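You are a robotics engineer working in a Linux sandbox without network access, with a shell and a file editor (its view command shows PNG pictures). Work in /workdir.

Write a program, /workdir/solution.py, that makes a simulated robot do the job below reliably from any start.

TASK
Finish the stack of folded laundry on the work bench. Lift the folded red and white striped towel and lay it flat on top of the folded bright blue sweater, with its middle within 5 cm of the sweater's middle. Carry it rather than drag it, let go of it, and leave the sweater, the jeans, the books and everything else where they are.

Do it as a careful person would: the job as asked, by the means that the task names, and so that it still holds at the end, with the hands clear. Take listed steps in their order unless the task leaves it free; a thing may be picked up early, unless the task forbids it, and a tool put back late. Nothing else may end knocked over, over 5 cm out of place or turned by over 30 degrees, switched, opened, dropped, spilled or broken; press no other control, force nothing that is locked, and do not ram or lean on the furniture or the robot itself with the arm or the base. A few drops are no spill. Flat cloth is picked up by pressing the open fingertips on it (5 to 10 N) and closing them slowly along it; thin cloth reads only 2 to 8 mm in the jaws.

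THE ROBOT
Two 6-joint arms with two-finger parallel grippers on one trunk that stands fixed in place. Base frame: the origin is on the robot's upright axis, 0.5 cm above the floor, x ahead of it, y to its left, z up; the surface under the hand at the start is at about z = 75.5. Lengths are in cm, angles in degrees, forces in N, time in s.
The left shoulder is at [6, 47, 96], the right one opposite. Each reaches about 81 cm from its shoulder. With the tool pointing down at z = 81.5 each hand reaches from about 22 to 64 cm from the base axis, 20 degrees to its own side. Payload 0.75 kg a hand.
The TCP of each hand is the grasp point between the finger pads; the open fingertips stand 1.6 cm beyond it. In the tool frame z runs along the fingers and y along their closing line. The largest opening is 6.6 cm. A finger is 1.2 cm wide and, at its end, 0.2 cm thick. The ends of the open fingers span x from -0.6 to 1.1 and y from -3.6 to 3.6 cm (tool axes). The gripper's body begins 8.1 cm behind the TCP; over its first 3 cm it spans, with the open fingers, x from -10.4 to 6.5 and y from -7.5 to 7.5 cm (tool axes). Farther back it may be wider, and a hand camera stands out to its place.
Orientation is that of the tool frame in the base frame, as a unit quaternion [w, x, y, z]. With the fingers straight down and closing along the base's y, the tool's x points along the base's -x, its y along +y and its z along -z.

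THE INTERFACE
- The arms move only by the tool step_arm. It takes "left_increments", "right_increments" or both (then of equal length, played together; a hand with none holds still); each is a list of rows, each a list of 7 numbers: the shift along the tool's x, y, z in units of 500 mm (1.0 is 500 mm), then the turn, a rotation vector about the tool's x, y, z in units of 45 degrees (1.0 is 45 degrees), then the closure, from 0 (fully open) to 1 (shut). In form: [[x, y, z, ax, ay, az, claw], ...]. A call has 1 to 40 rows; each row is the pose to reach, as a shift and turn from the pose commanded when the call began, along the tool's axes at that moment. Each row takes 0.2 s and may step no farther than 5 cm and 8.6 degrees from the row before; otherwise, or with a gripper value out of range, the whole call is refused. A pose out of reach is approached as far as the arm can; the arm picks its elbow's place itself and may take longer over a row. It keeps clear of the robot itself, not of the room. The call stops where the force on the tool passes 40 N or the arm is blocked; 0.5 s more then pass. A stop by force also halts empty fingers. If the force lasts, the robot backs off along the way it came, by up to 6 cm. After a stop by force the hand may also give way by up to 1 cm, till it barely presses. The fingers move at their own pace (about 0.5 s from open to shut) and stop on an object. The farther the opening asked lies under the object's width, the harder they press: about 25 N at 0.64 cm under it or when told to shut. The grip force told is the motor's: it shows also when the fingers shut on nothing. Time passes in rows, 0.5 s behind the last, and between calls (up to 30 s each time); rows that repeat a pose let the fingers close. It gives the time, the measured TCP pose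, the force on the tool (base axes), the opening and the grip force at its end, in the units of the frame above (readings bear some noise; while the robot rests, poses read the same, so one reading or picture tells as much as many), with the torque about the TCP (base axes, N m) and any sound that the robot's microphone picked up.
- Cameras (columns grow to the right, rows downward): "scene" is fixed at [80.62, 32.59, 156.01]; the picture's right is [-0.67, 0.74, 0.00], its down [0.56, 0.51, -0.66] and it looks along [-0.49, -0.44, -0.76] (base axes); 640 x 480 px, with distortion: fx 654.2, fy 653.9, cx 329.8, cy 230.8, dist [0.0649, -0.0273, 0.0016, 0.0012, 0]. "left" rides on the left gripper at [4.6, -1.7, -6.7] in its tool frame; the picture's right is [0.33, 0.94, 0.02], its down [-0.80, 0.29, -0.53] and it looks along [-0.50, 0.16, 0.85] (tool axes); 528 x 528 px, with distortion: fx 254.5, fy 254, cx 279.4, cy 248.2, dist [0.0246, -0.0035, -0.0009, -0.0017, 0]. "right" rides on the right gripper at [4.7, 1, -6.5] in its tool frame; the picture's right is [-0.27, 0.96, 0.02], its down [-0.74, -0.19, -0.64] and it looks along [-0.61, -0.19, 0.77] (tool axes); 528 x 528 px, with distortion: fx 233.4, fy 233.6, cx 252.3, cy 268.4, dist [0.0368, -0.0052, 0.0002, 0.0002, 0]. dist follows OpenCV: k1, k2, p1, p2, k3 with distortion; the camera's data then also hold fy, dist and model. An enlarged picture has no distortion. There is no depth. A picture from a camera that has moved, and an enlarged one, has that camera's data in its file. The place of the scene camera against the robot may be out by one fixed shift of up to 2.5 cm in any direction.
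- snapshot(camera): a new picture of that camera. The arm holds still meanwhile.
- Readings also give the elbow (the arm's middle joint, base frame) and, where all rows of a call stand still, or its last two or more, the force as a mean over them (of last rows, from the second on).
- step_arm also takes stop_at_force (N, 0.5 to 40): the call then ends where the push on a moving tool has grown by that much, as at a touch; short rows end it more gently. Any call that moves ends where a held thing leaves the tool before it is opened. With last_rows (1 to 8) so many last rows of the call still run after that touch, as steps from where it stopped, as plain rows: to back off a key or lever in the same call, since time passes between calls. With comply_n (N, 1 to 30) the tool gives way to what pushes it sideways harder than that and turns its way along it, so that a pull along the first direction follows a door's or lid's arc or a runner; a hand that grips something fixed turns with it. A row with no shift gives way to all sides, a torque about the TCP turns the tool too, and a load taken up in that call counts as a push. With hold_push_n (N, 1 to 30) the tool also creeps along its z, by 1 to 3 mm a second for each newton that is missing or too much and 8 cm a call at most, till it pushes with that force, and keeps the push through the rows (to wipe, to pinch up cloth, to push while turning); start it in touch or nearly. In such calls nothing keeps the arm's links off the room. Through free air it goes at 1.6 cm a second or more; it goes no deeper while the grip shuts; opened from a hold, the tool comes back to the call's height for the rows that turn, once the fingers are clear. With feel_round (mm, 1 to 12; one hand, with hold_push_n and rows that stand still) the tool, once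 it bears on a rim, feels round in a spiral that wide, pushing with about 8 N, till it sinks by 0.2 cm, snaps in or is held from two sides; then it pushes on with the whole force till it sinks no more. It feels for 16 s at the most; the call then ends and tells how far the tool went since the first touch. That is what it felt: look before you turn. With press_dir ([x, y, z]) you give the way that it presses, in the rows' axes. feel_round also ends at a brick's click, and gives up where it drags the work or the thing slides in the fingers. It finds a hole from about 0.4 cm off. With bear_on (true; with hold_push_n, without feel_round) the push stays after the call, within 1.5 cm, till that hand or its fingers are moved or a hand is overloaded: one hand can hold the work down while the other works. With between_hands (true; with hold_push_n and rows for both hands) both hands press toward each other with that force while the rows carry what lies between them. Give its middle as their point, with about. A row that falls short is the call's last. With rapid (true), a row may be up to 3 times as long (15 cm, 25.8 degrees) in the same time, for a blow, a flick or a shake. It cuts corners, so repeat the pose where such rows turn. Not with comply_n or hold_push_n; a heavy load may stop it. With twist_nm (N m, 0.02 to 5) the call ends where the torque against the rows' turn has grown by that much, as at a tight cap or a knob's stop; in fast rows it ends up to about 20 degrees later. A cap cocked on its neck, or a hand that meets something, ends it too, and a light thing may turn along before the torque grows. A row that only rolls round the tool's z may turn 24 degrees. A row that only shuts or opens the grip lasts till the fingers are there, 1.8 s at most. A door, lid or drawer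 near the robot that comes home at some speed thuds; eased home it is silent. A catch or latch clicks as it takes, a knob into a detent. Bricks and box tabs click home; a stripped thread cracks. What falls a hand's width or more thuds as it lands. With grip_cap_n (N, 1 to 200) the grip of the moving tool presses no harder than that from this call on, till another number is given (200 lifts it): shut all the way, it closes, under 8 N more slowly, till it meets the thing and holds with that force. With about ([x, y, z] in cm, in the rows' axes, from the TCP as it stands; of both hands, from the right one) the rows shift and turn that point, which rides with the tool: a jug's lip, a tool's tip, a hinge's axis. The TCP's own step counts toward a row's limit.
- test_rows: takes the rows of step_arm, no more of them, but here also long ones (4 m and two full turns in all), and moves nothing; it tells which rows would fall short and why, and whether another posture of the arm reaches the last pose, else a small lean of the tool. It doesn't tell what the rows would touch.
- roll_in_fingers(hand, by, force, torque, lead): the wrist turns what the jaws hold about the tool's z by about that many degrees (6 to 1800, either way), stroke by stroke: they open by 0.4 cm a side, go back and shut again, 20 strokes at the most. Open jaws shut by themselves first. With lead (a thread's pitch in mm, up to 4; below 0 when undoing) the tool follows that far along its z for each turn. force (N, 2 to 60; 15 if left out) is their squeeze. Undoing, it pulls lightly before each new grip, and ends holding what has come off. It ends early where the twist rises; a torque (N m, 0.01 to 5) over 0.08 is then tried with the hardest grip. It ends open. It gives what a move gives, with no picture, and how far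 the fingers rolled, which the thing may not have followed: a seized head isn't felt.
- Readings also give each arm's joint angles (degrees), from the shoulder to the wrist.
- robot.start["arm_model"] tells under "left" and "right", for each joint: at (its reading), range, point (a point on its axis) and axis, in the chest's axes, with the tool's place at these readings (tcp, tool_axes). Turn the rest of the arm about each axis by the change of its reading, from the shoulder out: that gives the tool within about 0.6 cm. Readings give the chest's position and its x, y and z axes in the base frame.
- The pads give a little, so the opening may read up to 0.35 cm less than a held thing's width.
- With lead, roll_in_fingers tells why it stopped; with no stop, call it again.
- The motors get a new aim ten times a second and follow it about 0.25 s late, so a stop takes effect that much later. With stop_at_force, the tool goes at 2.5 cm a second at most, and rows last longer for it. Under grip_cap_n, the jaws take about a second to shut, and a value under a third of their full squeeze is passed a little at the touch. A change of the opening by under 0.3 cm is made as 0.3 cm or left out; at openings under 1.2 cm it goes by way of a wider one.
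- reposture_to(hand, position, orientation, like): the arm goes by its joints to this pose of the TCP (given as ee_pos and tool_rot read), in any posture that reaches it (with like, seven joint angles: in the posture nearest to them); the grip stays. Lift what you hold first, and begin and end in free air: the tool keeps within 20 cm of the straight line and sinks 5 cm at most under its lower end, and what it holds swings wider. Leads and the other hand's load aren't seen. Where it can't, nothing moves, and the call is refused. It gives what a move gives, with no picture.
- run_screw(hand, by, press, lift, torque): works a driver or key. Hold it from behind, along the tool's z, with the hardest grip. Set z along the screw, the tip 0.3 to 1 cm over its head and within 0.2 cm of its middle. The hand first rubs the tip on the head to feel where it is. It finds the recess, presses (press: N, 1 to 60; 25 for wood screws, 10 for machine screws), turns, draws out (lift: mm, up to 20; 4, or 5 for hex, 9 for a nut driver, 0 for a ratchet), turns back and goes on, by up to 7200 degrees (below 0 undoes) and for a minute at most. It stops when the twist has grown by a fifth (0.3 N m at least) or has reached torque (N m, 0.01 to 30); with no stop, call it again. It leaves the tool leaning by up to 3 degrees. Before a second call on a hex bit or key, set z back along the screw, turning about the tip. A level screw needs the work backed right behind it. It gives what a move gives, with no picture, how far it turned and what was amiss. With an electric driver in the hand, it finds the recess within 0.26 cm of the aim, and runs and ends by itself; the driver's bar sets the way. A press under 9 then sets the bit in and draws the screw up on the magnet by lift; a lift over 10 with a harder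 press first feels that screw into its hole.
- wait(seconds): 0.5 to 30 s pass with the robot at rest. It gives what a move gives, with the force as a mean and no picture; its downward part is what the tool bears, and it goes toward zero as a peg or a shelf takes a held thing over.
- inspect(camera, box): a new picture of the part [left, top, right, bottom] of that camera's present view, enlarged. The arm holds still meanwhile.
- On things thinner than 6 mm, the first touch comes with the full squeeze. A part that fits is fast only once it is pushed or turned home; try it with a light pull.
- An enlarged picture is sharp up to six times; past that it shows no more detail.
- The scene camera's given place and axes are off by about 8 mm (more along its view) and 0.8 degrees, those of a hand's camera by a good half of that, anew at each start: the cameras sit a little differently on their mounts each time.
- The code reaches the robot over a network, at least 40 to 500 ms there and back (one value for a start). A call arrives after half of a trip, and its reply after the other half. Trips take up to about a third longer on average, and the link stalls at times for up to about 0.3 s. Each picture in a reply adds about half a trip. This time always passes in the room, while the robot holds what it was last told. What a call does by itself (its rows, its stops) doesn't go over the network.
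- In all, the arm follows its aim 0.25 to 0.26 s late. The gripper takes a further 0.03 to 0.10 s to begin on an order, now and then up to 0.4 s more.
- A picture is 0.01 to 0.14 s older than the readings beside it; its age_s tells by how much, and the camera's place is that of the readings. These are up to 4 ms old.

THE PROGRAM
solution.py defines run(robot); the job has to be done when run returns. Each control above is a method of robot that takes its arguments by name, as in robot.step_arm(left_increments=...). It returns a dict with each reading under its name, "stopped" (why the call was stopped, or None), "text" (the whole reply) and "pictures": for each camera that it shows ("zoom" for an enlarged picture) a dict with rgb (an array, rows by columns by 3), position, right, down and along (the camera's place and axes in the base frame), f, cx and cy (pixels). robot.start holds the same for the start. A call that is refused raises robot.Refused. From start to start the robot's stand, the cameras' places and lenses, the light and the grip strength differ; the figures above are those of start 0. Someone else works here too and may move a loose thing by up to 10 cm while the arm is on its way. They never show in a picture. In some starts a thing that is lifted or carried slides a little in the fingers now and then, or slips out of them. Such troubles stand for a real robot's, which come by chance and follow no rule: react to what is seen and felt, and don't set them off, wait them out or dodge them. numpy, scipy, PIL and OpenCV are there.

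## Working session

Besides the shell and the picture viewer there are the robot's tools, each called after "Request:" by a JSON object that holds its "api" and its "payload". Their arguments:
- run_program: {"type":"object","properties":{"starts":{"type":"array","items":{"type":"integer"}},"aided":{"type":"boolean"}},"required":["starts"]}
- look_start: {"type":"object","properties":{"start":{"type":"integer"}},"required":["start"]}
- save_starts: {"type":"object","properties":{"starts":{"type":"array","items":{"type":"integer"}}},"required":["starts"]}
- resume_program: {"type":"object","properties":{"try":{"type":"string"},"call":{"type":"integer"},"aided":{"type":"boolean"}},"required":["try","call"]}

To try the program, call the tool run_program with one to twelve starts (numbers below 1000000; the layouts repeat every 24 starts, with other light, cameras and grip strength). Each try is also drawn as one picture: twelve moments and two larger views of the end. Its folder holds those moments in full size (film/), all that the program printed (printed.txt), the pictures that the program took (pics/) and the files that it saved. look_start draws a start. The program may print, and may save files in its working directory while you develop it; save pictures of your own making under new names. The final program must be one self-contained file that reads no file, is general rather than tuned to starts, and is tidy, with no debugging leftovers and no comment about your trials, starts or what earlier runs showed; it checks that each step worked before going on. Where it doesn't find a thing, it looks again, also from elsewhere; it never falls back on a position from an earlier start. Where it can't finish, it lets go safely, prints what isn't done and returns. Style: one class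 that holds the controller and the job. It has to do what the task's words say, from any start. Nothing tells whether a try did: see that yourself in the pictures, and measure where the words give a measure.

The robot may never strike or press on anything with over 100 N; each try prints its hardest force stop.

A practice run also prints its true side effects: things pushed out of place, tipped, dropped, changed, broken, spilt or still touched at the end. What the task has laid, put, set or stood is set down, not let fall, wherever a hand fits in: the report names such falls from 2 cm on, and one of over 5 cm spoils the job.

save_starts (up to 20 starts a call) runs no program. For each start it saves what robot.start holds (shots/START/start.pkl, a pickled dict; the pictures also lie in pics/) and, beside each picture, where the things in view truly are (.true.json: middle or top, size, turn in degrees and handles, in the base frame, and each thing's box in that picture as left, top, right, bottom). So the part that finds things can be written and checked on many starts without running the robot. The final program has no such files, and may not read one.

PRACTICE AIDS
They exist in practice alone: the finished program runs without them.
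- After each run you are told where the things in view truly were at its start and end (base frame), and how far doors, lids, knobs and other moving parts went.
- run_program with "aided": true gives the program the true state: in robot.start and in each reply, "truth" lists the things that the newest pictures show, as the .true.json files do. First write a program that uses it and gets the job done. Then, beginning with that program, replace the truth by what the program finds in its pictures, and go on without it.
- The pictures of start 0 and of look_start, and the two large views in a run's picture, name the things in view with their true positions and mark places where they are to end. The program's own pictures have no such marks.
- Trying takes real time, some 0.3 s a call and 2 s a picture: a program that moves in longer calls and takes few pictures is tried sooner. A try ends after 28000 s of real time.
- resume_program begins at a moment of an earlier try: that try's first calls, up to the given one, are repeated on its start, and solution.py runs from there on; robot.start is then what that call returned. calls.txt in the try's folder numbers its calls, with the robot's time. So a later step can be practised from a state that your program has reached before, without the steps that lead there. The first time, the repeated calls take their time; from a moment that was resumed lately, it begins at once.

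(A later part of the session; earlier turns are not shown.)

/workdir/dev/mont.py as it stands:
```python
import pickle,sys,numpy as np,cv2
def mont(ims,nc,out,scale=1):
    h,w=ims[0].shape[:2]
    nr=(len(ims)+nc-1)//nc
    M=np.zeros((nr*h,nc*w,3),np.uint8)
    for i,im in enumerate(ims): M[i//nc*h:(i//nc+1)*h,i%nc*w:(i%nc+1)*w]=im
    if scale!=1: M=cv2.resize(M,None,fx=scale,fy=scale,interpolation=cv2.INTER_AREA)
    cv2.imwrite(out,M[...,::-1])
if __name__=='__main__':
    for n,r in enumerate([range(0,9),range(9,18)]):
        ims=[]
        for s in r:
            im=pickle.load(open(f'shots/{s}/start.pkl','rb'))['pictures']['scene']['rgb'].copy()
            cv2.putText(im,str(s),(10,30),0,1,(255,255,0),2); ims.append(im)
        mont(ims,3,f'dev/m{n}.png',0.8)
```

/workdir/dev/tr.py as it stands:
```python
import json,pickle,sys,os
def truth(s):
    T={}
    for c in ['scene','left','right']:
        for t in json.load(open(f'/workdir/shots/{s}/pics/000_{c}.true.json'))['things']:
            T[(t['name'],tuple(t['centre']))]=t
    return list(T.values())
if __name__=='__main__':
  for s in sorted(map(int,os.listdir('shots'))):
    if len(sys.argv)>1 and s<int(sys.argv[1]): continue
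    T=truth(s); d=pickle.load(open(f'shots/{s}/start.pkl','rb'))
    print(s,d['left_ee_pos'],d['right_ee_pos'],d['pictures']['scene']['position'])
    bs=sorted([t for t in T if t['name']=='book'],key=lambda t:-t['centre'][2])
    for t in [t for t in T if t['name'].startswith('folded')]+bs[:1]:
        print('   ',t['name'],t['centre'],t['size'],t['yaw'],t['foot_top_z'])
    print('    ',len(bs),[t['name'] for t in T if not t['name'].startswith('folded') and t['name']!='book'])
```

```bash
cd /workdir; python dev/tr.py 20 | grep -v jeans | grep -v '^     [0-9]'; python - <<'E'
import sys; sys.path.insert(0,'dev')
from mont import *
ims=[]
for s in [18,19,20,21,22,23,24,26,36]:
    im=pickle.load(open(f'shots/{s}/start.pkl','rb'))['pictures']['scene']['rgb'].copy()
    cv2.putText(im,str(s),(10,30),0,1,(255,255,0),2); ims.append(im)
mont(ims,3,'dev/m2.png',0.8)
E
```

```text
20 [30.92, 17.34, 110.16] [28.07, -7.25, 107.59] [ 66.07 -47.66 140.95]
    folded tea towel [48.9, -5.6, 88.9] [15.4, 16.0, 1.7] -121.0 [88.0, 89.7]
    folded sweater [51.5, 20.7, 82.0] [29.1, 36.1, 5.7] -96.0 [78.9, 85.0]
    book [48.6, -6.1, 86.5] [18.2, 12.8, 3.0] 171.0 [85.0, 88.0]
21 [35.34, 22.4, 104.94] [26.56, -76.92, 106.82] [ 11.48  73.15 189.19]
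    folded tea towel [46.2, -11.0, 88.9] [16.4, 17.1, 1.7] 79.0 [88.1, 89.8]
    folded sweater [46.3, 18.6, 82.1] [29.1, 36.1, 5.7] -89.0 [79.1, 85.1]
22 [37.85, 17.8, 98.98] [26.73, -76.59, 101.88] [ 74.75  61.14 145.75]
    folded tea towel [48.8, -9.1, 88.0] [15.8, 16.4, 1.6] -109.0 [87.3, 88.8]
    folded sweater [48.6, 17.8, 81.2] [29.1, 36.1, 5.7] -88.0 [78.2, 84.3]
    book [49.3, -9.2, 85.8] [18.2, 12.8, 3.0] -178.0 [84.3, 87.3]
23 [32.12, 14.91, 104.25] [26.49, -76.77, 107.95] [ 63.49  63.94 146.4 ]
    folded tea towel [44.8, -10.7, 89.8] [15.1, 15.7, 1.7] -159.0 [88.9, 90.6]
    folded sweater [45.2, 18.5, 82.9] [29.1, 36.1, 5.7] -91.0 [79.9, 85.9]
    book [44.8, -9.4, 87.4] [18.2, 12.8, 3.0] -167.0 [85.9, 88.9]
24 [27.92, 8.15, 107.16] [31.05, -17.16, 111.33] [ 76.31  52.13 142.72]
    folded tea towel [51.7, -17.1, 88.4] [16.0, 16.6, 1.7] -6.0 [87.5, 89.2]
    folded sweater [51.4, 11.4, 81.5] [29.1, 36.1, 5.7] -92.0 [78.4, 84.5]
    book [51.0, -17.6, 86.0] [18.2, 12.8, 3.0] 168.0 [84.5, 87.5]
25 [31.76, 15.75, 106.35] [32.85, -13.29, 105.89] [ 72.34  52.72 149.96]
    folded tea towel [49.6, -8.6, 88.1] [15.5, 16.1, 1.7] 47.0 [87.3, 89.0]
    folded sweater [49.6, 18.5, 81.3] [29.1, 36.1, 5.7] -88.0 [78.2, 84.3]
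    book [50.7, -8.5, 85.8] [18.2, 12.8, 3.0] -178.0 [84.3, 87.3]
26 [31.77, 15.79, 106.72] [33.07, -12.76, 99.04] [ 63.4   62.94 147.  ]
    folded tea towel [50.9, -7.0, 88.2] [15.3, 15.8, 1.6] -89.0 [87.4, 88.9]
    folded sweater [50.5, 21.1, 81.3] [29.1, 36.1, 5.7] -89.0 [78.3, 84.4]
    book [50.2, -7.2, 85.9] [18.2, 12.8, 3.0] 171.0 [84.4, 87.4]
27 [37.09, 19.33, 100.76] [32.76, -13.47, 100.64] [ 72.4  -49.69 134.46]
    folded tea towel [46.1, -8.0, 89.7] [16.4, 17.0, 1.5] -78.0 [88.9, 90.5]
    folded sweater [45.4, 18.6, 82.9] [29.1, 36.1, 5.7] -89.0 [79.9, 85.9]
    book [45.7, -8.4, 87.4] [18.2, 12.8, 3.0] -179.0 [85.9, 88.9]
28 [36.53, 20.38, 100.19] [30.63, -86.47, 105.93] [ 42.16  47.46 169.46]
    folded tea towel [44.3, -12.3, 89.1] [15.3, 15.9, 1.6] -96.0 [88.3, 89.9]
    folded sweater [42.8, 15.8, 82.3] [29.1, 36.1, 5.7] -90.0 [79.3, 85.3]
    book [64.6, -89.9, 97.1] [2.2, 9.8, 15.0] -90.0 [89.6, 104.7]
29 [45.47, 36.7, 104.39] [31.01, -73.31, 103.12] [-19.91  41.32 148.76]
    folded tea towel [50.3, -1.4, 89.7] [16.5, 17.1, 1.6] -97.0 [88.9, 90.5]
    folded sweater [48.5, 26.0, 82.8] [29.1, 36.1, 5.7] -86.0 [79.8, 85.9]
30 [34.23, 46.53, 102.73] [40.38, -58.29, 109.57] [ -8.43  33.27 171.92]
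    folded tea towel [50.9, 8.1, 88.9] [17.1, 17.7, 1.7] 2.0 [88.1, 89.7]
    folded sweater [48.5, 37.8, 82.0] [29.1, 36.1, 5.7] -85.0 [79.0, 85.1]
31 [28.46, 5.92, 106.56] [34.26, -24.02, 104.63] [ 64.76  37.92 157.8 ]
    folded tea towel [54.7, -22.9, 89.6] [14.9, 15.5, 1.6] 119.0 [88.8, 90.5]
    folded sweater [50.8, 6.0, 82.8] [29.1, 36.1, 5.7] -84.0 [79.8, 85.8]
    book [53.9, -23.3, 87.3] [18.2, 12.8, 3.0] -173.0 [85.8, 88.8]
32 [32.67, 13.66, 100.6] [23.44, -67.21, 103.89] [ -6.03 -71.09 158.73]
    folded tea towel [50.5, -20.0, 89.7] [15.9, 16.5, 1.7] -90.0 [88.8, 90.5]
    folded sweater [49.5, 9.0, 82.8] [29.1, 36.1, 5.7] -84.0 [79.7, 85.8]
    book [50.5, -20.0, 87.3] [18.2, 12.8, 3.0] -180.0 [85.8, 88.8]
33 [38.74, 24.98, 101.78] [26.42, -77.05, 105.29] [ -8.3   34.91 162.26]
    folded tea towel [44.4, -11.5, 88.0] [15.1, 15.7, 1.7] -154.0 [87.2, 88.9]
    folded sweater [44.4, 18.5, 81.2] [29.1, 36.1, 5.7] -87.0 [78.1, 84.2]
    book [45.4, -10.6, 85.7] [18.2, 12.8, 3.0] -164.0 [84.2, 87.2]
34 [30.42, 18.19, 109.39] [34.76, -6.45, 99.26] [ 57.59  65.31 148.19]
    folded tea towel [47.9, -4.3, 88.4] [17.0, 17.6, 1.6] -75.0 [87.6, 89.2]
    folded sweater [45.1, 24.3, 81.6] [29.1, 36.1, 5.7] -83.0 [78.5, 84.6]
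    book [48.4, -5.4, 86.1] [18.2, 12.8, 3.0] -171.0 [84.6, 87.6]
35 [33.38, 11.98, 104.18] [30.24, -18.46, 111.82] [ 77.29  51.11 137.63]
    folded tea towel [46.4, -19.7, 87.8] [16.9, 17.5, 1.6] 173.0 [87.0, 88.6]
    folded sweater [50.8, 8.5, 81.0] [29.1, 36.1, 5.7] -96.0 [78.0, 84.0]
    book [47.2, -20.7, 85.5] [18.2, 12.8, 3.0] 173.0 [84.0, 87.0]
36 [17.39, 81.07, 107.51] [39.58, -46.94, 103.62] [110.78 -66.27 194.07]
    folded tea towel [63.3, 62.2, 88.9] [15.2, 15.7, 1.6] -49.0 [88.1, 89.7]
    folded sweater [41.5, 80.1, 82.1] [29.1, 36.1, 5.7] -40.0 [79.0, 85.1]
37 [30.28, 18.48, 108.12] [32.27, -14.59, 105.93] [ 70.43 -48.97 136.78]
    folded tea towel [46.5, -10.2, 88.6] [14.8, 15.3, 1.5] -92.0 [87.9, 89.4]
    folded sweater [47.2, 16.7, 81.8] [29.1, 36.1, 5.7] -92.0 [78.8, 84.9]
    book [46.5, -10.2, 86.4] [18.2, 12.8, 3.0] -2.0 [84.9, 87.9]
38 [29.05, 20.31, 110.87] [43.81, -73.95, 98.54] [ 18.99 -70.55 176.47]
    folded tea towel [54.2, -5.7, 89.5] [15.1, 15.7, 1.7] -134.0 [88.6, 90.3]
    folded sweater [51.6, 19.9, 82.6] [29.1, 36.1, 5.7] -84.0 [79.5, 85.6]
39 [36.97, 19.66, 102.5] [27.69, -62.85, 107.36] [  2.5  -76.57 155.14]
    folded tea towel [51.7, -7.1, 89.5] [17.1, 17.8, 1.8] 123.0 [88.6, 90.4]
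    folded sweater [49.9, 19.2, 82.6] [29.1, 36.1, 5.7] -84.0 [79.6, 85.6]
    book [52.9, -7.7, 87.1] [18.2, 12.8, 3.0] 8.0 [85.6, 88.6]
```

View /workdir/dev/m2.png

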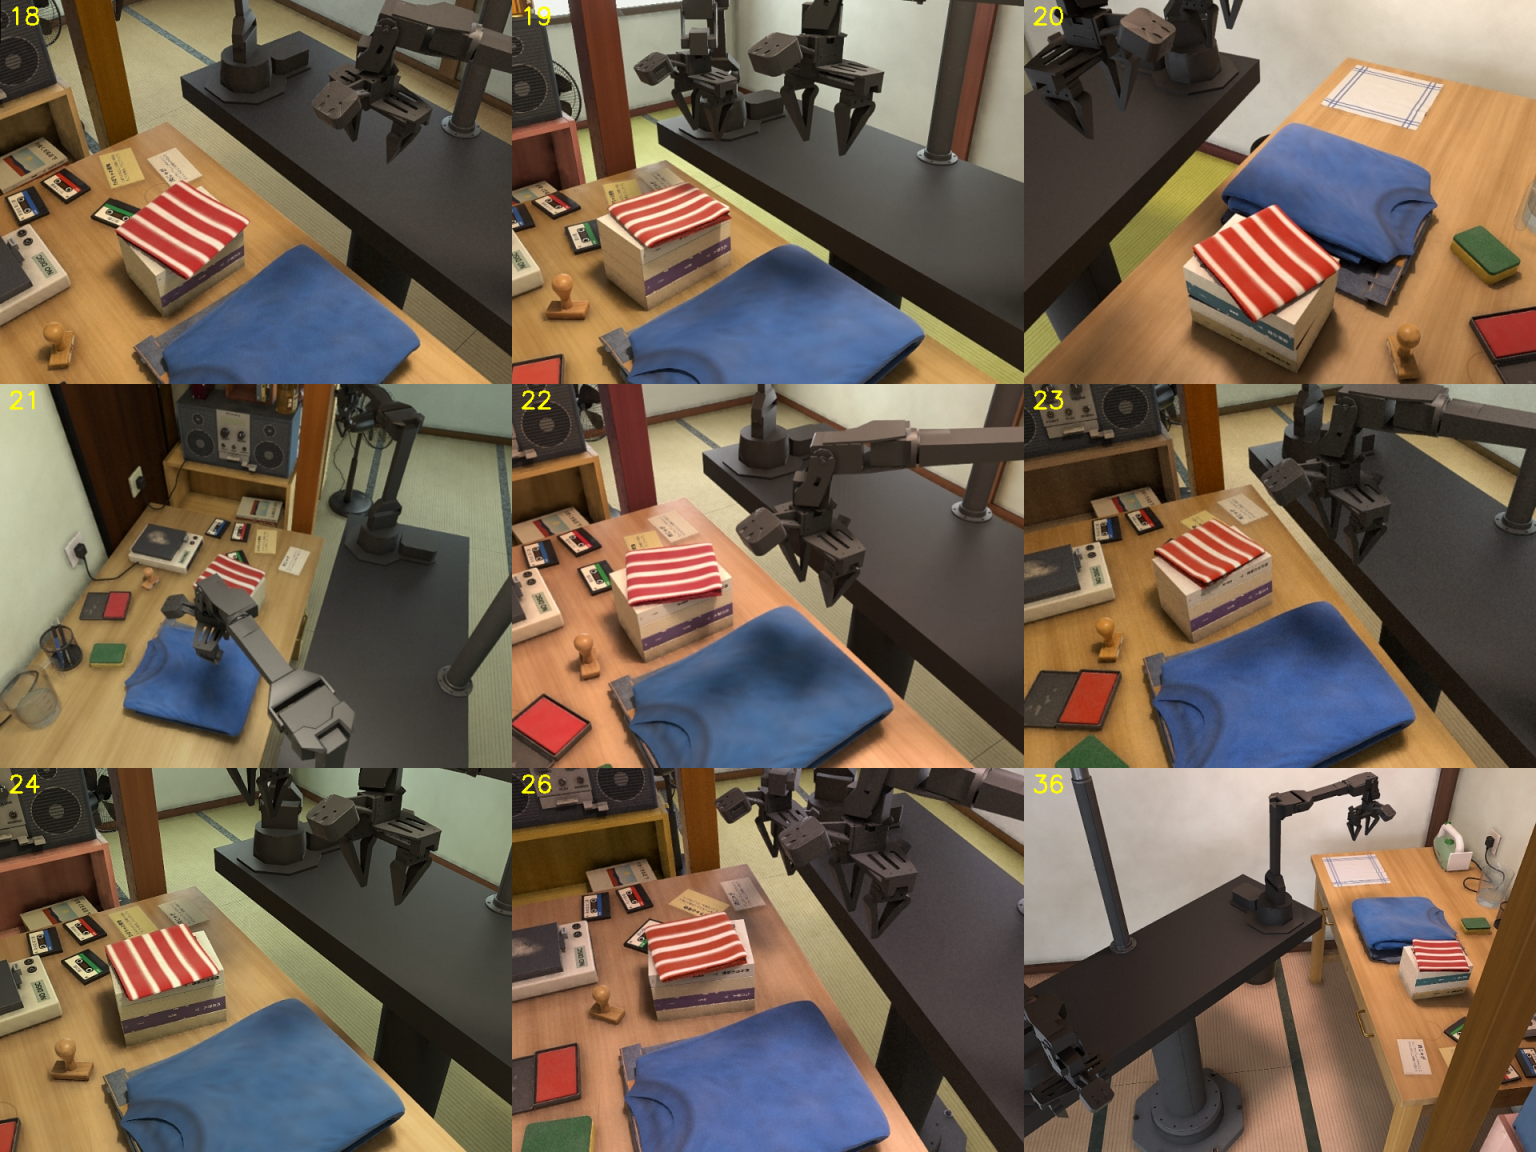

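```bash
cd /workdir; cat > dev/base.py <<'E'
import numpy as np, cv2
from scipy.spatial.transform import Rotation as Rot
np.set_printoptions(precision=2,suppress=True,linewidth=200)
SH={'left':np.array([6,47,96.]),'right':np.array([6,-47,96.])}
def qmat(q): return Rot.from_quat([q[1],q[2],q[3],q[0]]).as_matrix()
def tool(az,pitch,roll=0):
    "fingers point to azimuth az, pitch below horizontal; roll 0: camera on top/outward, closing line level"
    a,p=np.radians([az,pitch])
    z=np.array([np.cos(a)*np.cos(p),np.sin(a)*np.cos(p),-np.sin(p)])
    y=np.array([-np.sin(a),np.cos(a),0]); x=np.cross(y,z)
    return np.c_[x,y,z]@Rot.from_euler('z',roll,degrees=True).as_matrix()
class B:
    def __init__(s,robot):
        s.r=robot; s.last=robot.start
        s.cmd={h:(s.pos(h),s.rot(h)) for h in SH}
        s.claw={h:(0. if s.last[h+'_gripper_force']<3 else 1.) for h in SH}
        s.T={}; s.upd(robot.start)
    def upd(s,o):
        for t in (o.get('truth') or []):
            s.T[t['name']]=t
    def pos(s,h): return np.array(s.last[h+'_ee_pos'],float)
    def rot(s,h): return qmat(s.last[h+'_tool_rot'])
    def show(s,h,tag=''):
        o=s.last
        e=np.degrees(Rot.from_matrix(s.rot(h)@s.cmd[h][1].T).as_rotvec())
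        print(f"{tag:10s} t={o['t']:.1f} {h[0]} pos",s.pos(h),'err',s.pos(h)-s.cmd[h][0],'rerr',e,'F',o[h+'_ft_force'],'w',o[h+'_width'],'g',o[h+'_gripper_force'],'q',o[h+'_joint angles'],o['stopped'] or '')
    def tt(s,tag=''):
        t=s.T['folded tea towel']; print('   TOWEL',tag,{k:v for k,v in t.items() if k not in('name','box')})
    def move(s,h,p=None,R=None,claw=None,step=3.,rstep=7.,n=1,hold=0,tag='',**kw):
        p0,R0=s.cmd[h]; c0=s.claw[h]
        p=p0 if p is None else np.array(p,float); R=R0 if R is None else R; c=c0 if claw is None else claw
        rv=Rot.from_matrix(R0.T@R).as_rotvec()
        n=max(n,int(np.ceil(max(np.linalg.norm(p-p0)/step,np.degrees(np.linalg.norm(rv))/rstep))))
        W=[(p0+(p-p0)*k/n,R0@Rot.from_rotvec(rv*k/n).as_matrix(),c0+(c-c0)*k/n) for k in range(1,n+1)]
        return s.path(h,W+[W[-1]]*hold,tag,**kw)
    def path(s,h,W,tag='',**kw):
        for i in range(0,len(W),40):
            p0,R0=s.cmd[h]; w=W[i:i+40]
            rows=[[*map(float,R0.T@(p-p0)/50),*map(float,np.degrees(Rot.from_matrix(R0.T@R).as_rotvec())/45),float(np.clip(c,0,1))] for p,R,c in w]
            s.last=o=s.r.step_arm(**{h+'_increments':rows},**kw); s.upd(o)
            s.cmd[h]=w[-1][:2]; s.claw[h]=w[-1][2]
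            s.show(h,tag)
            if o['stopped'] or 'hold_push_n' in kw:
                print('    TEXT',[l for l in o['text'].split('\n') if not l.startswith(('left_','right_','chest','t:'))])
                s.cmd[h]=(s.pos(h),s.cmd[h][1]); break
        return o
    def snap(s,c):
        o=s.r.snapshot(camera=c); s.upd(o); return o['pictures'][c]
    def zoom(s,p,half=16,c='scene'):
        if not hasattr(s,'sc'): s.sc=s.snap('scene')
        cam=s.sc if c=='scene' else s.snap(c)
        d=np.array(p)-cam['position']; z=d@cam['along']; u=cam['cx']+cam['f']*(d@cam['right'])/z; v=cam['cy']+cam['f']*(d@cam['down'])/z
        r=cam['f']*half/z; H,Wd=cam['rgb'].shape[:2]
        o=s.r.inspect(camera=c,box=[int(max(0,u-r)),int(max(0,v-r*.75)),int(min(Wd,u+r)),int(min(H,v+r*.75))]); s.upd(o)
        return o['pictures']['zoom']
E
cat > dev/e1.py <<'E'
def run(robot):
    b=B(robot); b.tt(); c=np.array(b.T['folded tea towel']['centre'])
    z=b.zoom(c); print({k:(v if k!='rgb' else v.shape) for k,v in z.items()})
    h='right'
    b.move('left',[30,22,104],tag='away')
    o=b.move(h,c+[0,0,7],tool(0,90),tag='above'); print(o['text']); print(o.keys(), o['pictures'].keys())
    b.move(h,c+[0,0,0],step=.4,stop_at_force=5,tag='down')
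    b.move(h,n=5,hold_push_n=7,tag='press')
    b.zoom(c); b.tt()
    b.move(h,claw=1,n=12,hold=2,hold_push_n=7,tag='close')
    b.zoom(c); b.tt()
    p=b.pos(h)
    b.move(h,p+[0,0,5],step=1,tag='lift')
    b.zoom(c+[0,0,3]); b.tt()
    b.move(h,p+[0,0,12],step=1,tag='lift')
    b.zoom(c+[0,0,8]); b.tt()
    b.move(h,p+[0,0,.5],step=1,tag='lower')
    b.zoom(c); b.tt()
    b.move(h,claw=0,n=5,tag='open')
    b.move(h,p+[0,0,10],step=2,tag='up')
    b.zoom(c); b.tt()
E
cat dev/base.py dev/e1.py > solution.py
```

```text
(no output)
```

Request:
{"api": "run_program", "payload": {"starts": [0], "aided": true}}

```text
start 0: the program ran to its end; ended at 24 s after 18 calls; force stops 0; side effects: none; picture: runs/003_start0/film.png
truly, at the start (base frame, cm): folded tea towel middle [51.7, -17.1, 88.4], turned -6.0 degrees; folded sweater middle [51.4, 11.4, 81.5], turned -92.0 degrees; book middle [51.0, -17.6, 86.0], turned 168.0 degrees; book middle [51.0, -17.6, 83.0], turned -12.0 degrees; folded jeans middle [51.2, 7.4, 77.1], turned -92.0 degrees; book middle [51.0, -17.6, 80.0], turned 168.0 degrees; book middle [51.0, -17.6, 77.0], turned -12.0 degrees; recipe card middle [33.5, -47.7, 75.6], turned -90.0 degrees; cassette middle [59.9, -39.1, 76.0], turned -80.0 degrees; recipe card middle [45.3, -50.2, 75.6], turned -90.0 degrees; rubber stamp middle [70.8, -12.2, 79.4], turned -36.0 degrees
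truly, at the end (base frame, cm): folded tea towel middle [51.4, -20.1, 88.4], turned -6.0 degrees; folded sweater middle [51.4, 11.4, 81.5], turned -92.0 degrees; book middle [51.0, -17.6, 86.0], turned 168.0 degrees; book middle [51.0, -17.6, 83.0], turned -12.0 degrees; book middle [51.0, -17.6, 80.0], turned 168.0 degrees; book middle [51.0, -17.6, 77.0], turned -12.0 degrees; rubber stamp middle [70.8, -12.2, 79.4], turned -36.0 degrees; cassette middle [59.9, -39.1, 76.0], turned -80.0 degrees; folded jeans middle [51.2, 7.4, 77.1], turned -92.0 degrees; disc player play key middle [69.9, -38.9, 79.6], slid to -0.0 (shut 0.0, open 0.2); disc player open catch middle [72.4, -39.5, 80.2], slid to -0.0 (shut 0.0, open 0.6); disc player skip key middle [69.8, -41.8, 79.6], slid to -0.0 (shut 0.0, open 0.2); disc player lid middle [80.4, -35.8, 80.8], turned to 0.1 degrees (shut 0.0, open 100.0); disc player middle [78.6, -35.7, 78.1], turned -92.0 degrees; recipe card middle [45.3, -50.2, 75.6], turned -90.0 degrees; recipe card middle [33.5, -47.7, 75.6], turned -90.0 degrees
truly, parts that move: disc player play key slides from 0 (shut) to 2 (open) mm: -0 at the start, -0 to -0 on the way, -0 at the end; disc player open catch slides from 0 (shut) to 6 (open) mm: -0 at the start, -0 to -0 on the way, -0 at the end; disc player skip key slides from 0 (shut) to 2 (open) mm: -0 at the start, -0 to -0 on the way, -0 at the end; disc player lid turns from 0 (shut) to 100 (open) degrees: 0.1 at the start, 0.1 to 0.1 on the way, 0.1 at the end
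] stopped in row 2 (right hand): the force on the tool changed by as much as was asked; the commanded pose now lies on the row's line, as far along as the tool got
    TEXT ["right joints allow a turn about the tool's z of: [140.0, -200.0]", "stopped in row 2 (right hand): the force on the tool changed by as much as was asked; the commanded pose now lies on the row's line, as far along as the tool got"]
press      t=7.1 r pos [ 51.75 -16.88  94.56] err [ 0.09  0.05 -1.32] rerr [ 0.   -0.11  0.11] F [10.3, 7.8, 5.9] w 6.6 g 0.1 q [33.4, 42.8, 0.0, 46.1, 0.0, 91.0, 33.2] 
    TEXT ["right joints allow a turn about the tool's z of: [140.0, -200.0]"]
   TOWEL  {'centre': [51.7, -17.1, 88.4], 'size': [16.0, 16.6, 1.7], 'yaw': -6.0, 'tilt': 0, 'foot_top_z': [87.5, 89.2]}
close      t=12.0 r pos [ 51.83 -16.83  90.34] err [ 0.08  0.05 -4.22] rerr [ 0.34 -0.46  0.11] F [6.4, 5.5, 11.9] w 0.0 g 19.7 q [33.4, 43.2, 0.0, 53.4, 0.0, 82.8, 33.2] 
    TEXT ["right joints allow a turn about the tool's z of: [140.0, -200.0]"]
   TOWEL  {'centre': [51.7, -17.1, 88.2], 'size': [16.0, 16.6, 1.7], 'yaw': -6.0, 'tilt': 0, 'foot_top_z': [87.3, 89.0]}
lift       t=13.9 r pos [ 51.63 -17.02  93.59] err [-0.2  -0.19 -1.75] rerr [-0.34  0.57  0.11] F [-18.7, -10.1, -6.8] w 0.0 g 19.4 q [33.3, 43.1, 0.0, 47.4, 0.1, 90.2, 33.1] 
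   TOWEL  {'centre': [51.6, -17.1, 88.4], 'size': [16.0, 16.6, 1.7], 'yaw': -6.0, 'tilt': 0, 'foot_top_z': [87.5, 89.2]}
lift       t=16.6 r pos [ 51.77 -16.91 101.43] err [-0.06 -0.08 -0.91] rerr [ 0.11 -0.11  0.23] F [0.1, 1.1, 2.9] w 0.0 g 19.7 q [33.3, 48.8, 0.0, 21.5, 0.1, 109.6, 33.1] 
   TOWEL  {'centre': [51.6, -17.1, 88.4], 'size': [16.0, 16.6, 1.7], 'yaw': -6.0, 'tilt': 0, 'foot_top_z': [87.5, 89.2]}
lower      t=20.0 r pos [ 51.72 -16.95  90.26] err [-0.11 -0.12 -0.58] rerr [ 0.23 -0.11  0.23] F [17.0, 11.5, 14.0] w 0.0 g 19.5 q [33.3, 43.2, 0.0, 53.7, 0.1, 83.0, 33.1] 
   TOWEL  {'centre': [51.6, -17.1, 88.1], 'size': [16.0, 16.6, 1.7], 'yaw': -6.0, 'tilt': 0, 'foot_top_z': [87.3, 89.0]}
open       t=22.2 r pos [ 51.67 -16.55  90.37] err [-0.16  0.28 -0.47] rerr [ 0.92 -0.46  0.34] F [-6.7, -1.6, 4.5] w 6.51 g 0.0 q [33.5, 42.9, 0.0, 53.8, 0.5, 82.3, 33.0] 
up         t=23.9 r pos [ 51.56 -16.89  99.34] err [-0.27 -0.06 -1.  ] rerr [0.11 0.   0.11] F [-27.7, -17.8, -10.0] w 6.6 g 0.1 q [33.4, 44.3, 0.0, 34.1, 0.1, 101.6, 33.3] 
   TOWEL  {'centre': [51.4, -20.1, 88.4], 'size': [16.0, 16.6, 1.7], 'yaw': -6.0, 'tilt': 0, 'foot_top_z': [87.5, 89.2]}
```

```bash
cd /workdir; ls runs/003_start0 runs/003_start0/pics | grep -v json | tr '\n' ' '; head -40 runs/003_start0/printed.txt | cut -c1-700; cat runs/003_start0/calls.txt | cut -c1-150
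cat > dev/pm.py <<'E'
import sys,glob,cv2,numpy as np,os
# pm.py rundir pattern ncols width
d,pat,nc,w=sys.argv[1],sys.argv[2],int(sys.argv[3]),int(sys.argv[4])
fs=sorted(sum([glob.glob(f'{x}/pics/{p}.png') for p in pat.split(',') for x in glob.glob(d)],[]))
if len(sys.argv)>5: fs=eval(f'fs[{sys.argv[5]}]')
ims=[]
for f in fs:
    im=cv2.imread(f); im=cv2.resize(im,(w,int(w*im.shape[0]/im.shape[1])),interpolation=cv2.INTER_AREA)
    cv2.putText(im,f.split('/')[-3].split('_')[1][5:]+':'+os.path.basename(f)[:5],(5,18),0,.55,(0,255,255),2); ims.append(im)
h=max(i.shape[0] for i in ims); nr=-(-len(ims)//nc); M=np.zeros((nr*h,nc*w,3),np.uint8)
for i,im in enumerate(ims): M[i//nc*h:i//nc*h+im.shape[0],i%nc*w:(i%nc+1)*w]=im
cv2.imwrite('/workdir/dev/v.png',M); print(len(fs),M.shape)
E
python dev/pm.py runs/003_start0 '*zoom*' 4 380
```

```text
runs/003_start0: calls.txt film film.png pics printed.txt solution.py  runs/003_start0/pics: 000_left.png 000_right.png 000_scene.png 001_scene.png 002_zoom.png 008_zoom.png 011_zoom.png 013_zoom.png 015_zoom.png 018_zoom.png 021_zoom.png    TOWEL  {'centre': [51.7, -17.1, 88.4], 'size': [16.0, 16.6, 1.7], 'yaw': -6.0, 'tilt': 0, 'foot_top_z': [87.5, 89.2]}
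{'position': array([ 80.62,  32.59, 156.01]), 'right': array([-0.67,  0.74,  0.  ]), 'down': array([ 0.56,  0.51, -0.66]), 'along': array([-0.49, -0.44, -0.76]), 'f': 1737.0, 'cx': 668.6, 'cy': 182.7, 'age_s': 0.09, 'rgb': (480, 640, 3)}
away       t=2.1 l pos [ 30.08  21.61 103.51] err [ 0.08 -0.39 -0.49] rerr [-0.11 -0.    0.12] F [11.2, -12.7, 2.8] w 6.6 g 0.1 q [46.5, -1.1, 0.0, 96.0, 0.0, 85.9, 46.4] 
above      t=4.1 r pos [ 51.62 -16.91  95.64] err [-0.08  0.19  0.24] rerr [-0.23  0.11  0.11] F [-7.8, -4.3, 0.4] w 6.6 g 0.0 q [33.4, 42.8, 0.0, 44.1, 0.0, 93.4, 33.3] 
t: 4.1
left_ee_pos: [30.01, 21.73, 103.56]
left_tool_rot: [-0.005, 0.0, 1.0, 0.005]
left_ft_force: [10.8, -13.5, 3.6]
left_wrist_torque: [-0.35, -0.28, 0.01]
left_width: 6.6
left_gripper_force: 0.0
left_joint angles: [46.5, -1.3, 0.0, 96.3, 0.0, 85.9, 46.4]
left_elbow: [9.58, 43.21, 126.11]
right_ee_pos: [51.62, -16.91, 95.64]
right_tool_rot: [-0.001, -0.001, 1.0, -0.002]
right_ft_force: [-7.8, -4.3, 0.4]
right_wrist_torque: [-0.27, 0.21, 0.01]
right_width: 6.6
right_gripper_force: 0.0
right_joint angles: [33.4, 42.8, 0.0, 44.1, 0.0, 93.4, 33.3]
right_elbow: [26.68, -33.4, 114.0]
right joints allow a turn about the tool's z of: [140.0, -200.0]
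chest position: [-0.02, -0.01, 96.01]
chest axes: [[1.0, 0.0, 0.0], [0.0, 1.0, 0.0], [0.0, 0.0, 1.0]]
dict_keys(['stopped', 'text', 't', 'left_ee_pos', 'left_tool_rot', 'left_ft_force', 'left_wrist_torque', 'left_width', 'left_gripper_force', 'left_joint angles', 'left_elbow', 'right_ee_pos', 'right_tool_rot', 'right_ft_force', 'right_wrist_torque', 'right_width', 'right_gripper_force', 'right_joint angles', 'right_elbow', "right joints allow a turn about the tool's z of", 'chest position', 'chest axes', 'truth', 'pictures']) dict_keys([])
down       t=5.2 r pos [ 51.66 -16.93  95.88] err [-0.04  0.17  7.48] rerr [-0.11  0.    0.11] F [-23.4, -15.2, -9.2] w 6.6 g 0.0 q [33.4, 42.8, 0.0, 43.7, 0.0, 93.6, 33.2] stopped in row 2 (right hand): the force on the tool changed by as much as was asked; the commanded pose now lies on the row's line, as far along as the tool got
    TEXT ["right joints allow a turn about the tool's z of: [140.0, -200.0]", "stopped in row 2 (right hand): the force on the tool changed by as much as was asked; the commanded pose now lies on the row's line, as far along as the tool got"]
press      t=7.1 r pos [ 51.75 -16.88  94.56] err [ 0.09  0.05 -1.32] rerr [ 0.   -0.11  0.11] F [10.3, 7.8, 5.9] w 6.6 g 0.1 q [33.4, 42.8, 0.0, 46.1, 0.0, 91.0, 33.2] 
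    TEXT ["right joints allow a turn about the tool's z of: [140.0, -200.0]"]
   TOWEL  {'centre': [51.7, -17.1, 88.4], 'size': [16.0, 16.6, 1.7], 'yaw': -6.0, 'tilt': 0, 'foot_top_z': [87.5, 89.2]}
close      t=12.0 r pos [ 51.83 -16.83  90.34] err [ 0.08  0.05 -4.22] rerr [ 0.34 -0.46  0.11] F [6.4, 5.5, 11.9] w 0.0 g 19.7 q [33.4, 43.2, 0.0, 53.4, 0.0, 82.8, 33.2] 
    TEXT ["right joints allow a turn about the tool's z of: [140.0, -200.0]"]
   TOWEL  {'centre': [51.7, -17.1, 88.2], 'size': [16.0, 16.6, 1.7], 'yaw': -6.0, 'tilt': 0, 'foot_top_z': [87.3, 89.0]}
lift       t=13.9 r pos [ 51.63 -17.02  93.59] err [-0.2  -0.19 -1.75] rerr [-0.34  0.57  0.11] F [-18.7, -10.1, -6.8] w 0.0 g 19.4 q [33.3, 43.1, 0.0, 47.4, 0.1, 90.2, 33.1] 
   TOWEL  {'centre': [51.6, -17.1, 88.4], 'size': [16.0, 16.6, 1.7], 'yaw': -6.0, 'tilt': 0, 'foot_top_z': [87.5, 89.2]}
lift       t=16.6 r pos [ 51.77 -16.91 101.43] err [-0.06 -0.08 -0.91] rerr [ 0.11 -0.11  0.23] F [0.1, 1.1, 2.9] w 0.0 g 19.7 q [33.3, 48.8, 0.0, 21.5, 0.1, 109.6, 33.1] 
   TOWEL  {'centre': [51.6, -17.1, 88.4], 'size': [16.0, 16.6, 1.7], 'yaw': -6.0, 'tilt': 0, 'foot_top_z': [87.5, 89.2]}
lower      t=20.0 r pos [ 51.72 -16.95  90.26] err [-0.11 -0.12 -0.58] rerr [ 0.23 -0.11  0.23] F [17.0, 11.5, 14.0] w 0.0 g 19.5 q [33.3, 43.2, 0.0, 53.7, 0.1, 83.0, 33.1] 
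   TOWEL  {'centre': [51.6, -17.1, 88.1], 'size': [16.0, 16.6, 1.7], 'yaw': -6.0, 'tilt': 0, 'foot_top_z': [87.3, 89.0]}
open       t=22.2 r pos [ 51.67 -16.55  90.37] err [-0.16  0.28 -0.47] rerr [ 0.92 -0.46  0.34] F [-6.7, -1.6, 4.5] w 6.51 g 0.0 q [33.5, 42.9, 0.0, 53.8, 0.5, 82.3, 33.0] 
1 0.1 s snapshot
2 0.3 s inspect
3 2.1 s step_arm
4 4.1 s step_arm
5 5.2 s step_arm
6 7.1 s step_arm
7 7.2 s inspect
8 12.0 s step_arm
9 12.2 s inspect
10 13.9 s step_arm
11 14.1 s inspect
12 16.6 s step_arm
13 16.7 s inspect
14 20.0 s step_arm
15 20.2 s inspect
16 22.2 s step_arm
17 23.9 s step_arm
18 24.0 s inspect
7 (570, 1520, 3)
```

View /workdir/dev/v.png

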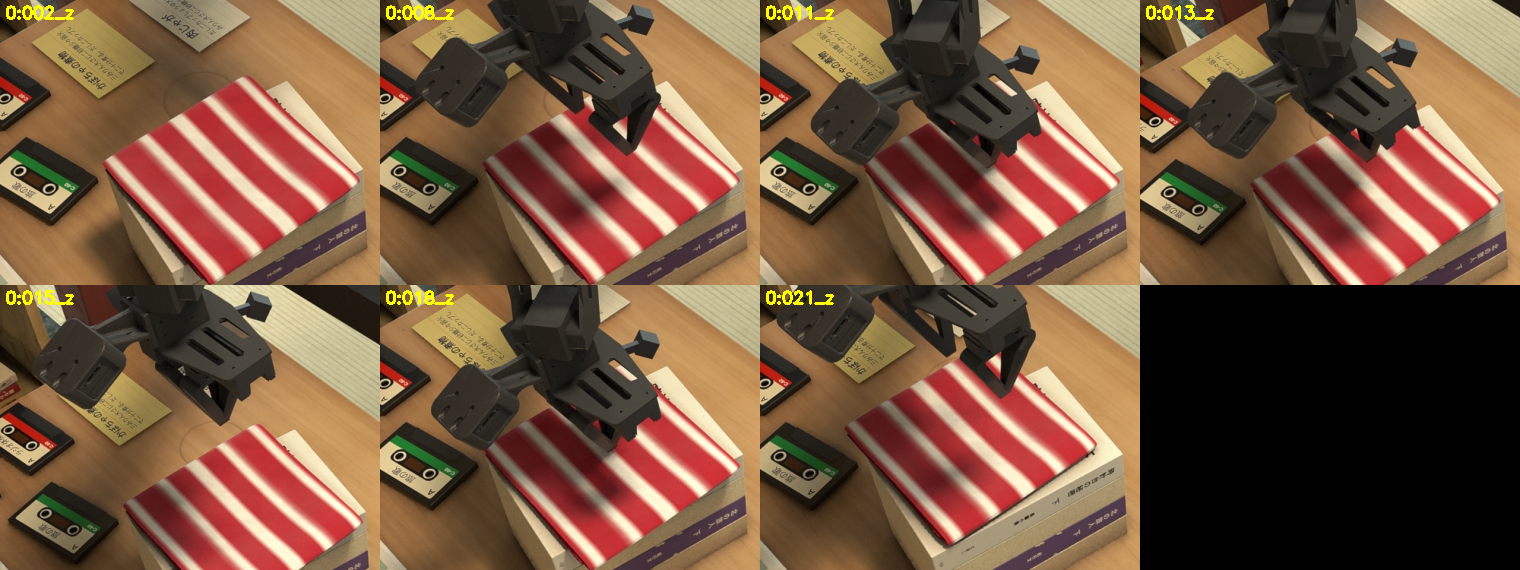

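```bash
cd /workdir; cat > dev/e1.py <<'E'
def run(robot):
    b=B(robot); b.tt(); c=np.array(b.T['folded tea towel']['centre'])
    h='right'
    b.move('left',[40,6,93],tool(-60,20),tag='away')
    o=b.move(h,c+[0,0,7],tool(0,90),tag='above')
    b.move(h,c+[0,0,2.5],step=1,tag='down')
    b.move(h,n=10,hold_push_n=8,tag='press')
    b.snap('left'); b.tt()
    b.move(h,claw=1,n=15,hold=2,hold_push_n=8,tag='close')
    b.snap('left'); b.tt()
    p=b.pos(h)
    b.move(h,p+[0,0,5],step=1,tag='lift')
    b.snap('left'); b.tt()
    b.move(h,p+[0,0,10],step=1,tag='lift')
    b.zoom(c+[0,0,8]); b.snap('left');b.tt()
    b.move(h,p+[0,0,1.5],step=1,tag='lower')
    b.snap('left'); b.tt()
    b.move(h,claw=0,n=5,tag='open')
    b.move(h,p+[0,0,10],step=2,tag='up')
    b.zoom(c); b.snap('left');b.tt()
E
cat dev/base.py dev/e1.py > solution.py
```

```text
(no output)
```

Request:
{"api": "run_program", "payload": {"starts": [0], "aided": true}}

```text
start 0: the program ran to its end; ended at 26 s after 19 calls; force stops 0; side effects: none; picture: runs/004_start0/film.png
truly, at the start (base frame, cm): folded tea towel middle [51.7, -17.1, 88.4], turned -6.0 degrees; folded sweater middle [51.4, 11.4, 81.5], turned -92.0 degrees; book middle [51.0, -17.6, 86.0], turned 168.0 degrees; book middle [51.0, -17.6, 83.0], turned -12.0 degrees; folded jeans middle [51.2, 7.4, 77.1], turned -92.0 degrees; book middle [51.0, -17.6, 80.0], turned 168.0 degrees; book middle [51.0, -17.6, 77.0], turned -12.0 degrees; recipe card middle [33.5, -47.7, 75.6], turned -90.0 degrees; cassette middle [59.9, -39.1, 76.0], turned -80.0 degrees; recipe card middle [45.3, -50.2, 75.6], turned -90.0 degrees; rubber stamp middle [70.8, -12.2, 79.4], turned -36.0 degrees
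truly, at the end (base frame, cm): folded tea towel middle [51.7, -17.2, 88.4], turned -6.0 degrees; folded sweater middle [51.4, 11.4, 81.5], turned -92.0 degrees; book middle [51.0, -17.5, 86.0], turned 168.0 degrees; book middle [51.0, -17.6, 83.0], turned -12.0 degrees; folded jeans middle [51.2, 7.4, 77.1], turned -92.0 degrees; book middle [51.0, -17.6, 80.0], turned 168.0 degrees; book middle [51.0, -17.6, 77.0], turned -12.0 degrees; rubber stamp middle [70.8, -12.2, 79.4], turned -36.0 degrees; cassette middle [59.9, -39.1, 76.0], turned -80.0 degrees; disc player play key middle [69.9, -38.9, 79.6], slid to -0.0 (shut 0.0, open 0.2); disc player open catch middle [72.4, -39.5, 80.2], slid to -0.0 (shut 0.0, open 0.6); disc player skip key middle [69.8, -41.8, 79.6], slid to -0.0 (shut 0.0, open 0.2); disc player lid middle [80.4, -35.8, 80.8], turned to 0.1 degrees (shut 0.0, open 100.0); disc player middle [78.6, -35.7, 78.1], turned -92.0 degrees; recipe card middle [45.3, -50.2, 75.6], turned -90.0 degrees; recipe card middle [33.5, -47.7, 75.6], turned -90.0 degrees
truly, parts that move: left bench drawer slides from 0 (shut) to 320 (open) mm: 0 at the start, 0 to 0 on the way, 0 at the end; disc player play key slides from 0 (shut) to 2 (open) mm: -0 at the start, -0 to -0 on the way, -0 at the end; disc player open catch slides from 0 (shut) to 6 (open) mm: -0 at the start, -0 to -0 on the way, -0 at the end; disc player skip key slides from 0 (shut) to 2 (open) mm: -0 at the start, -0 to -0 on the way, -0 at the end; disc player lid turns from 0 (shut) to 100 (open) degrees: 0.1 at the start, 0.1 to 0.1 on the way, 0.1 at the end
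g 0.0 q [45.5, 17.7, 0.0, 120.1, -26.2, -30.6, 18.2] 
above      t=5.1 r pos [ 51.58 -16.95  95.71] err [-0.12  0.15  0.31] rerr [-0.23  0.11 -0.  ] F [-25.6, -16.6, -6.9] w 6.6 g 0.0 q [33.4, 42.8, 0.0, 44.0, -0.1, 93.5, 33.4] 
down       t=6.8 r pos [ 51.66 -16.9   90.92] err [-0.04  0.2   0.02] rerr [ 0.    0.11 -0.  ] F [11.3, 8.0, 5.1] w 6.6 g 0.1 q [33.4, 43.2, 0.0, 52.3, 0.1, 84.6, 33.3] 
press      t=9.4 r pos [ 51.73 -16.87  90.38] err [ 0.03  0.23 -0.52] rerr [ 0.23 -0.34 -0.11] F [18.2, 12.7, 14.1] w 6.6 g 0.0 q [33.4, 43.1, 0.0, 53.6, 0.1, 83.0, 33.4] 
    TEXT ["right joints allow a turn about the tool's z of: [140.0, -200.0]"]
   TOWEL  {'centre': [51.7, -17.1, 88.1], 'size': [16.0, 16.6, 1.7], 'yaw': -6.0, 'tilt': 0, 'foot_top_z': [87.3, 89.0]}
close      t=14.3 r pos [ 52.11 -17.21  90.2 ] err [ 0.38 -0.34 -0.18] rerr [ 0.46 -0.8  -0.34] F [8.8, 3.6, 12.3] w 0.0 g 19.8 q [32.9, 43.0, 0.0, 54.1, 0.0, 82.1, 33.2] 
    TEXT ["right joints allow a turn about the tool's z of: [140.0, -200.0]"]
   TOWEL  {'centre': [52.3, -14.0, 88.1], 'size': [16.0, 16.6, 1.7], 'yaw': -6.0, 'tilt': 0, 'foot_top_z': [87.2, 89.0]}
lift       t=16.3 r pos [ 51.73 -17.24  93.67] err [-0.38 -0.03 -1.53] rerr [-0.46  0.57 -0.23] F [-15.9, -11.5, -7.4] w 0.0 g 19.4 q [33.1, 42.9, 0.0, 47.7, 0.0, 90.2, 33.3] 
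   TOWEL  {'centre': [52.0, -14.1, 88.3], 'size': [16.0, 16.6, 1.7], 'yaw': -6.0, 'tilt': 0, 'foot_top_z': [87.5, 89.2]}
lift       t=18.2 r pos [ 51.67 -17.1   99.54] err [-0.44  0.11 -0.66] rerr [ 0.11 -0.23 -0.34] F [-26.6, -19.2, -11.1] w 0.0 g 19.5 q [33.2, 44.0, 0.0, 34.3, 0.0, 101.5, 33.4] 
   TOWEL  {'centre': [52.0, -14.1, 88.4], 'size': [16.0, 16.6, 1.7], 'yaw': -6.0, 'tilt': 0, 'foot_top_z': [87.5, 89.2]}
lower      t=21.4 r pos [ 51.76 -17.02  90.39] err [-0.35  0.19 -1.31] rerr [-0.34  0.69  0.11] F [21.4, 14.5, 8.5] w 0.0 g 19.1 q [33.2, 44.0, 0.0, 51.9, 0.1, 84.9, 33.0] 
   TOWEL  {'centre': [52.0, -14.1, 88.2], 'size': [16.0, 16.6, 1.7], 'yaw': -6.0, 'tilt': 0, 'foot_top_z': [87.3, 89.0]}
open       t=23.6 r pos [ 51.64 -16.77  90.47] err [-0.47  0.44 -1.23] rerr [0.11 0.34 0.34] F [22.7, 15.9, 7.8] w 6.53 g 0.0 q [33.4, 43.6, 0.0, 52.4, 0.3, 84.3, 33.0] 
up         t=25.2 r pos [ 51.5  -16.91  99.43] err [-0.61  0.3  -0.77] rerr [ 0.23 -0.11  0.23] F [-28.1, -17.9, -10.7] w 6.55 g 0.1 q [33.4, 43.9, 0.0, 34.8, 0.2, 101.2, 33.2] 
   TOWEL  {'centre': [51.7, -17.2, 88.4], 'size': [16.0, 16.6, 1.7], 'yaw': -6.0, 'tilt': 0, 'foot_top_z': [87.5, 89.2]}
```

```bash
cd /workdir; python dev/pm.py $(ls -d runs/* | tail -1) '*zoom*,*left' 4 380 1:
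```

```text
8 (760, 1520, 3)
```

View /workdir/dev/v.png

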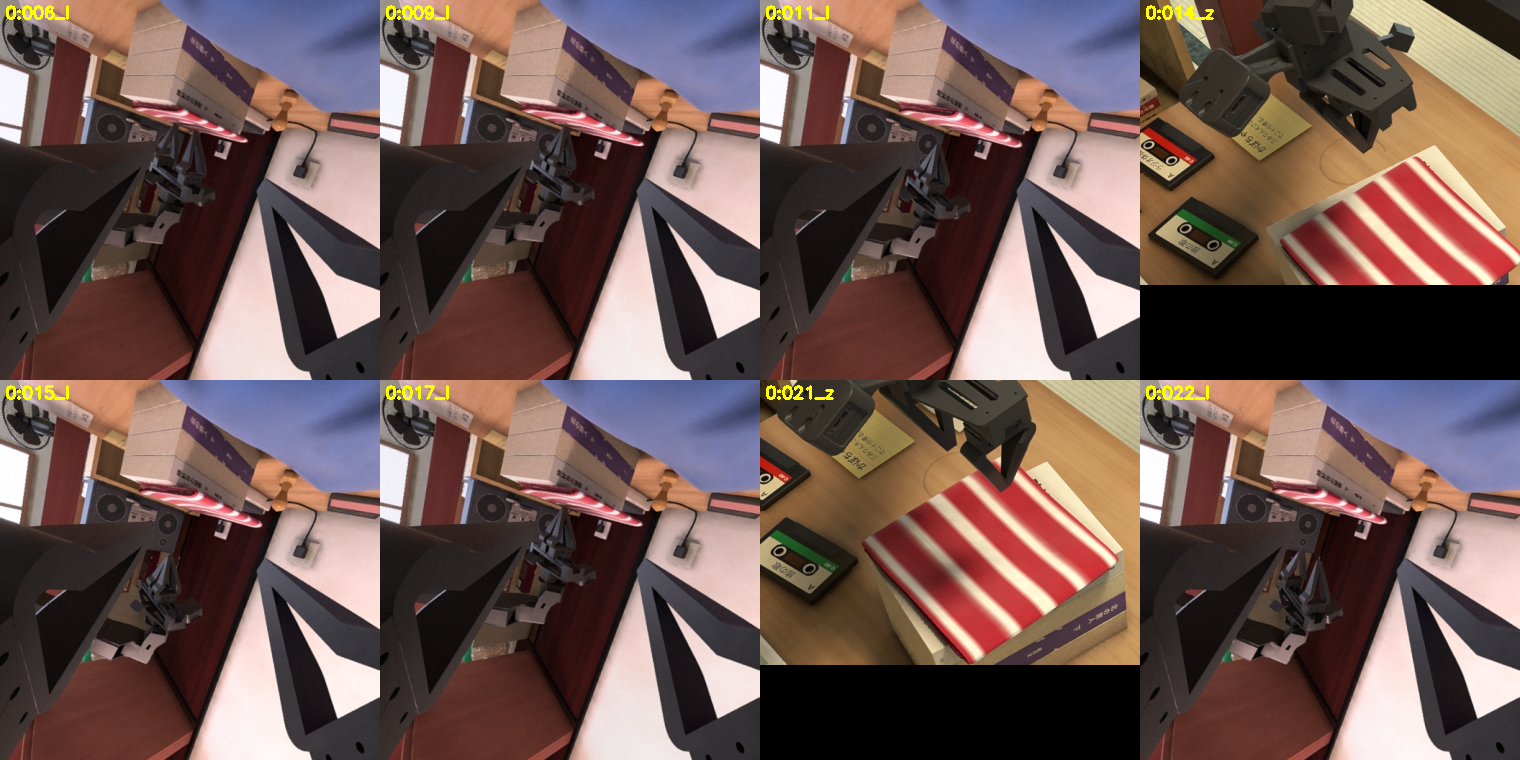

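```bash
cd /workdir; sed -i "s/print('    TEXT'.*/pass/" dev/base.py; cat > dev/e1.py <<'E'
def run(robot):
    b=B(robot); b.tt(); c=np.array(b.T['folded tea towel']['centre'])
    h='right'
    b.move('left',[40,10,95],tool(-60,20),tag='away')
    for rl,tilt in [(0,3),(0,-3),(90,0)]:
        R=Rot.from_euler('x',tilt,degrees=True).as_matrix()@tool(0,90,rl)
        c=np.array(b.T['folded tea towel']['centre'])
        b.move(h,[51,-17.5,95],R,claw=0,tag='above')
        b.move(h,[51,-17.5,91],step=1,tag='down')
        b.move(h,n=10,hold_push_n=10,tag='press')
        b.move(h,claw=1,n=25,hold=2,hold_push_n=10,tag='close')
        b.snap('right'); b.tt()
        b.move(h,b.pos(h)+[0,0,5],step=1,tag='lift')
        b.snap('left'); b.tt()
E
cat dev/base.py dev/e1.py > solution.py
```

```text
(no output)
```

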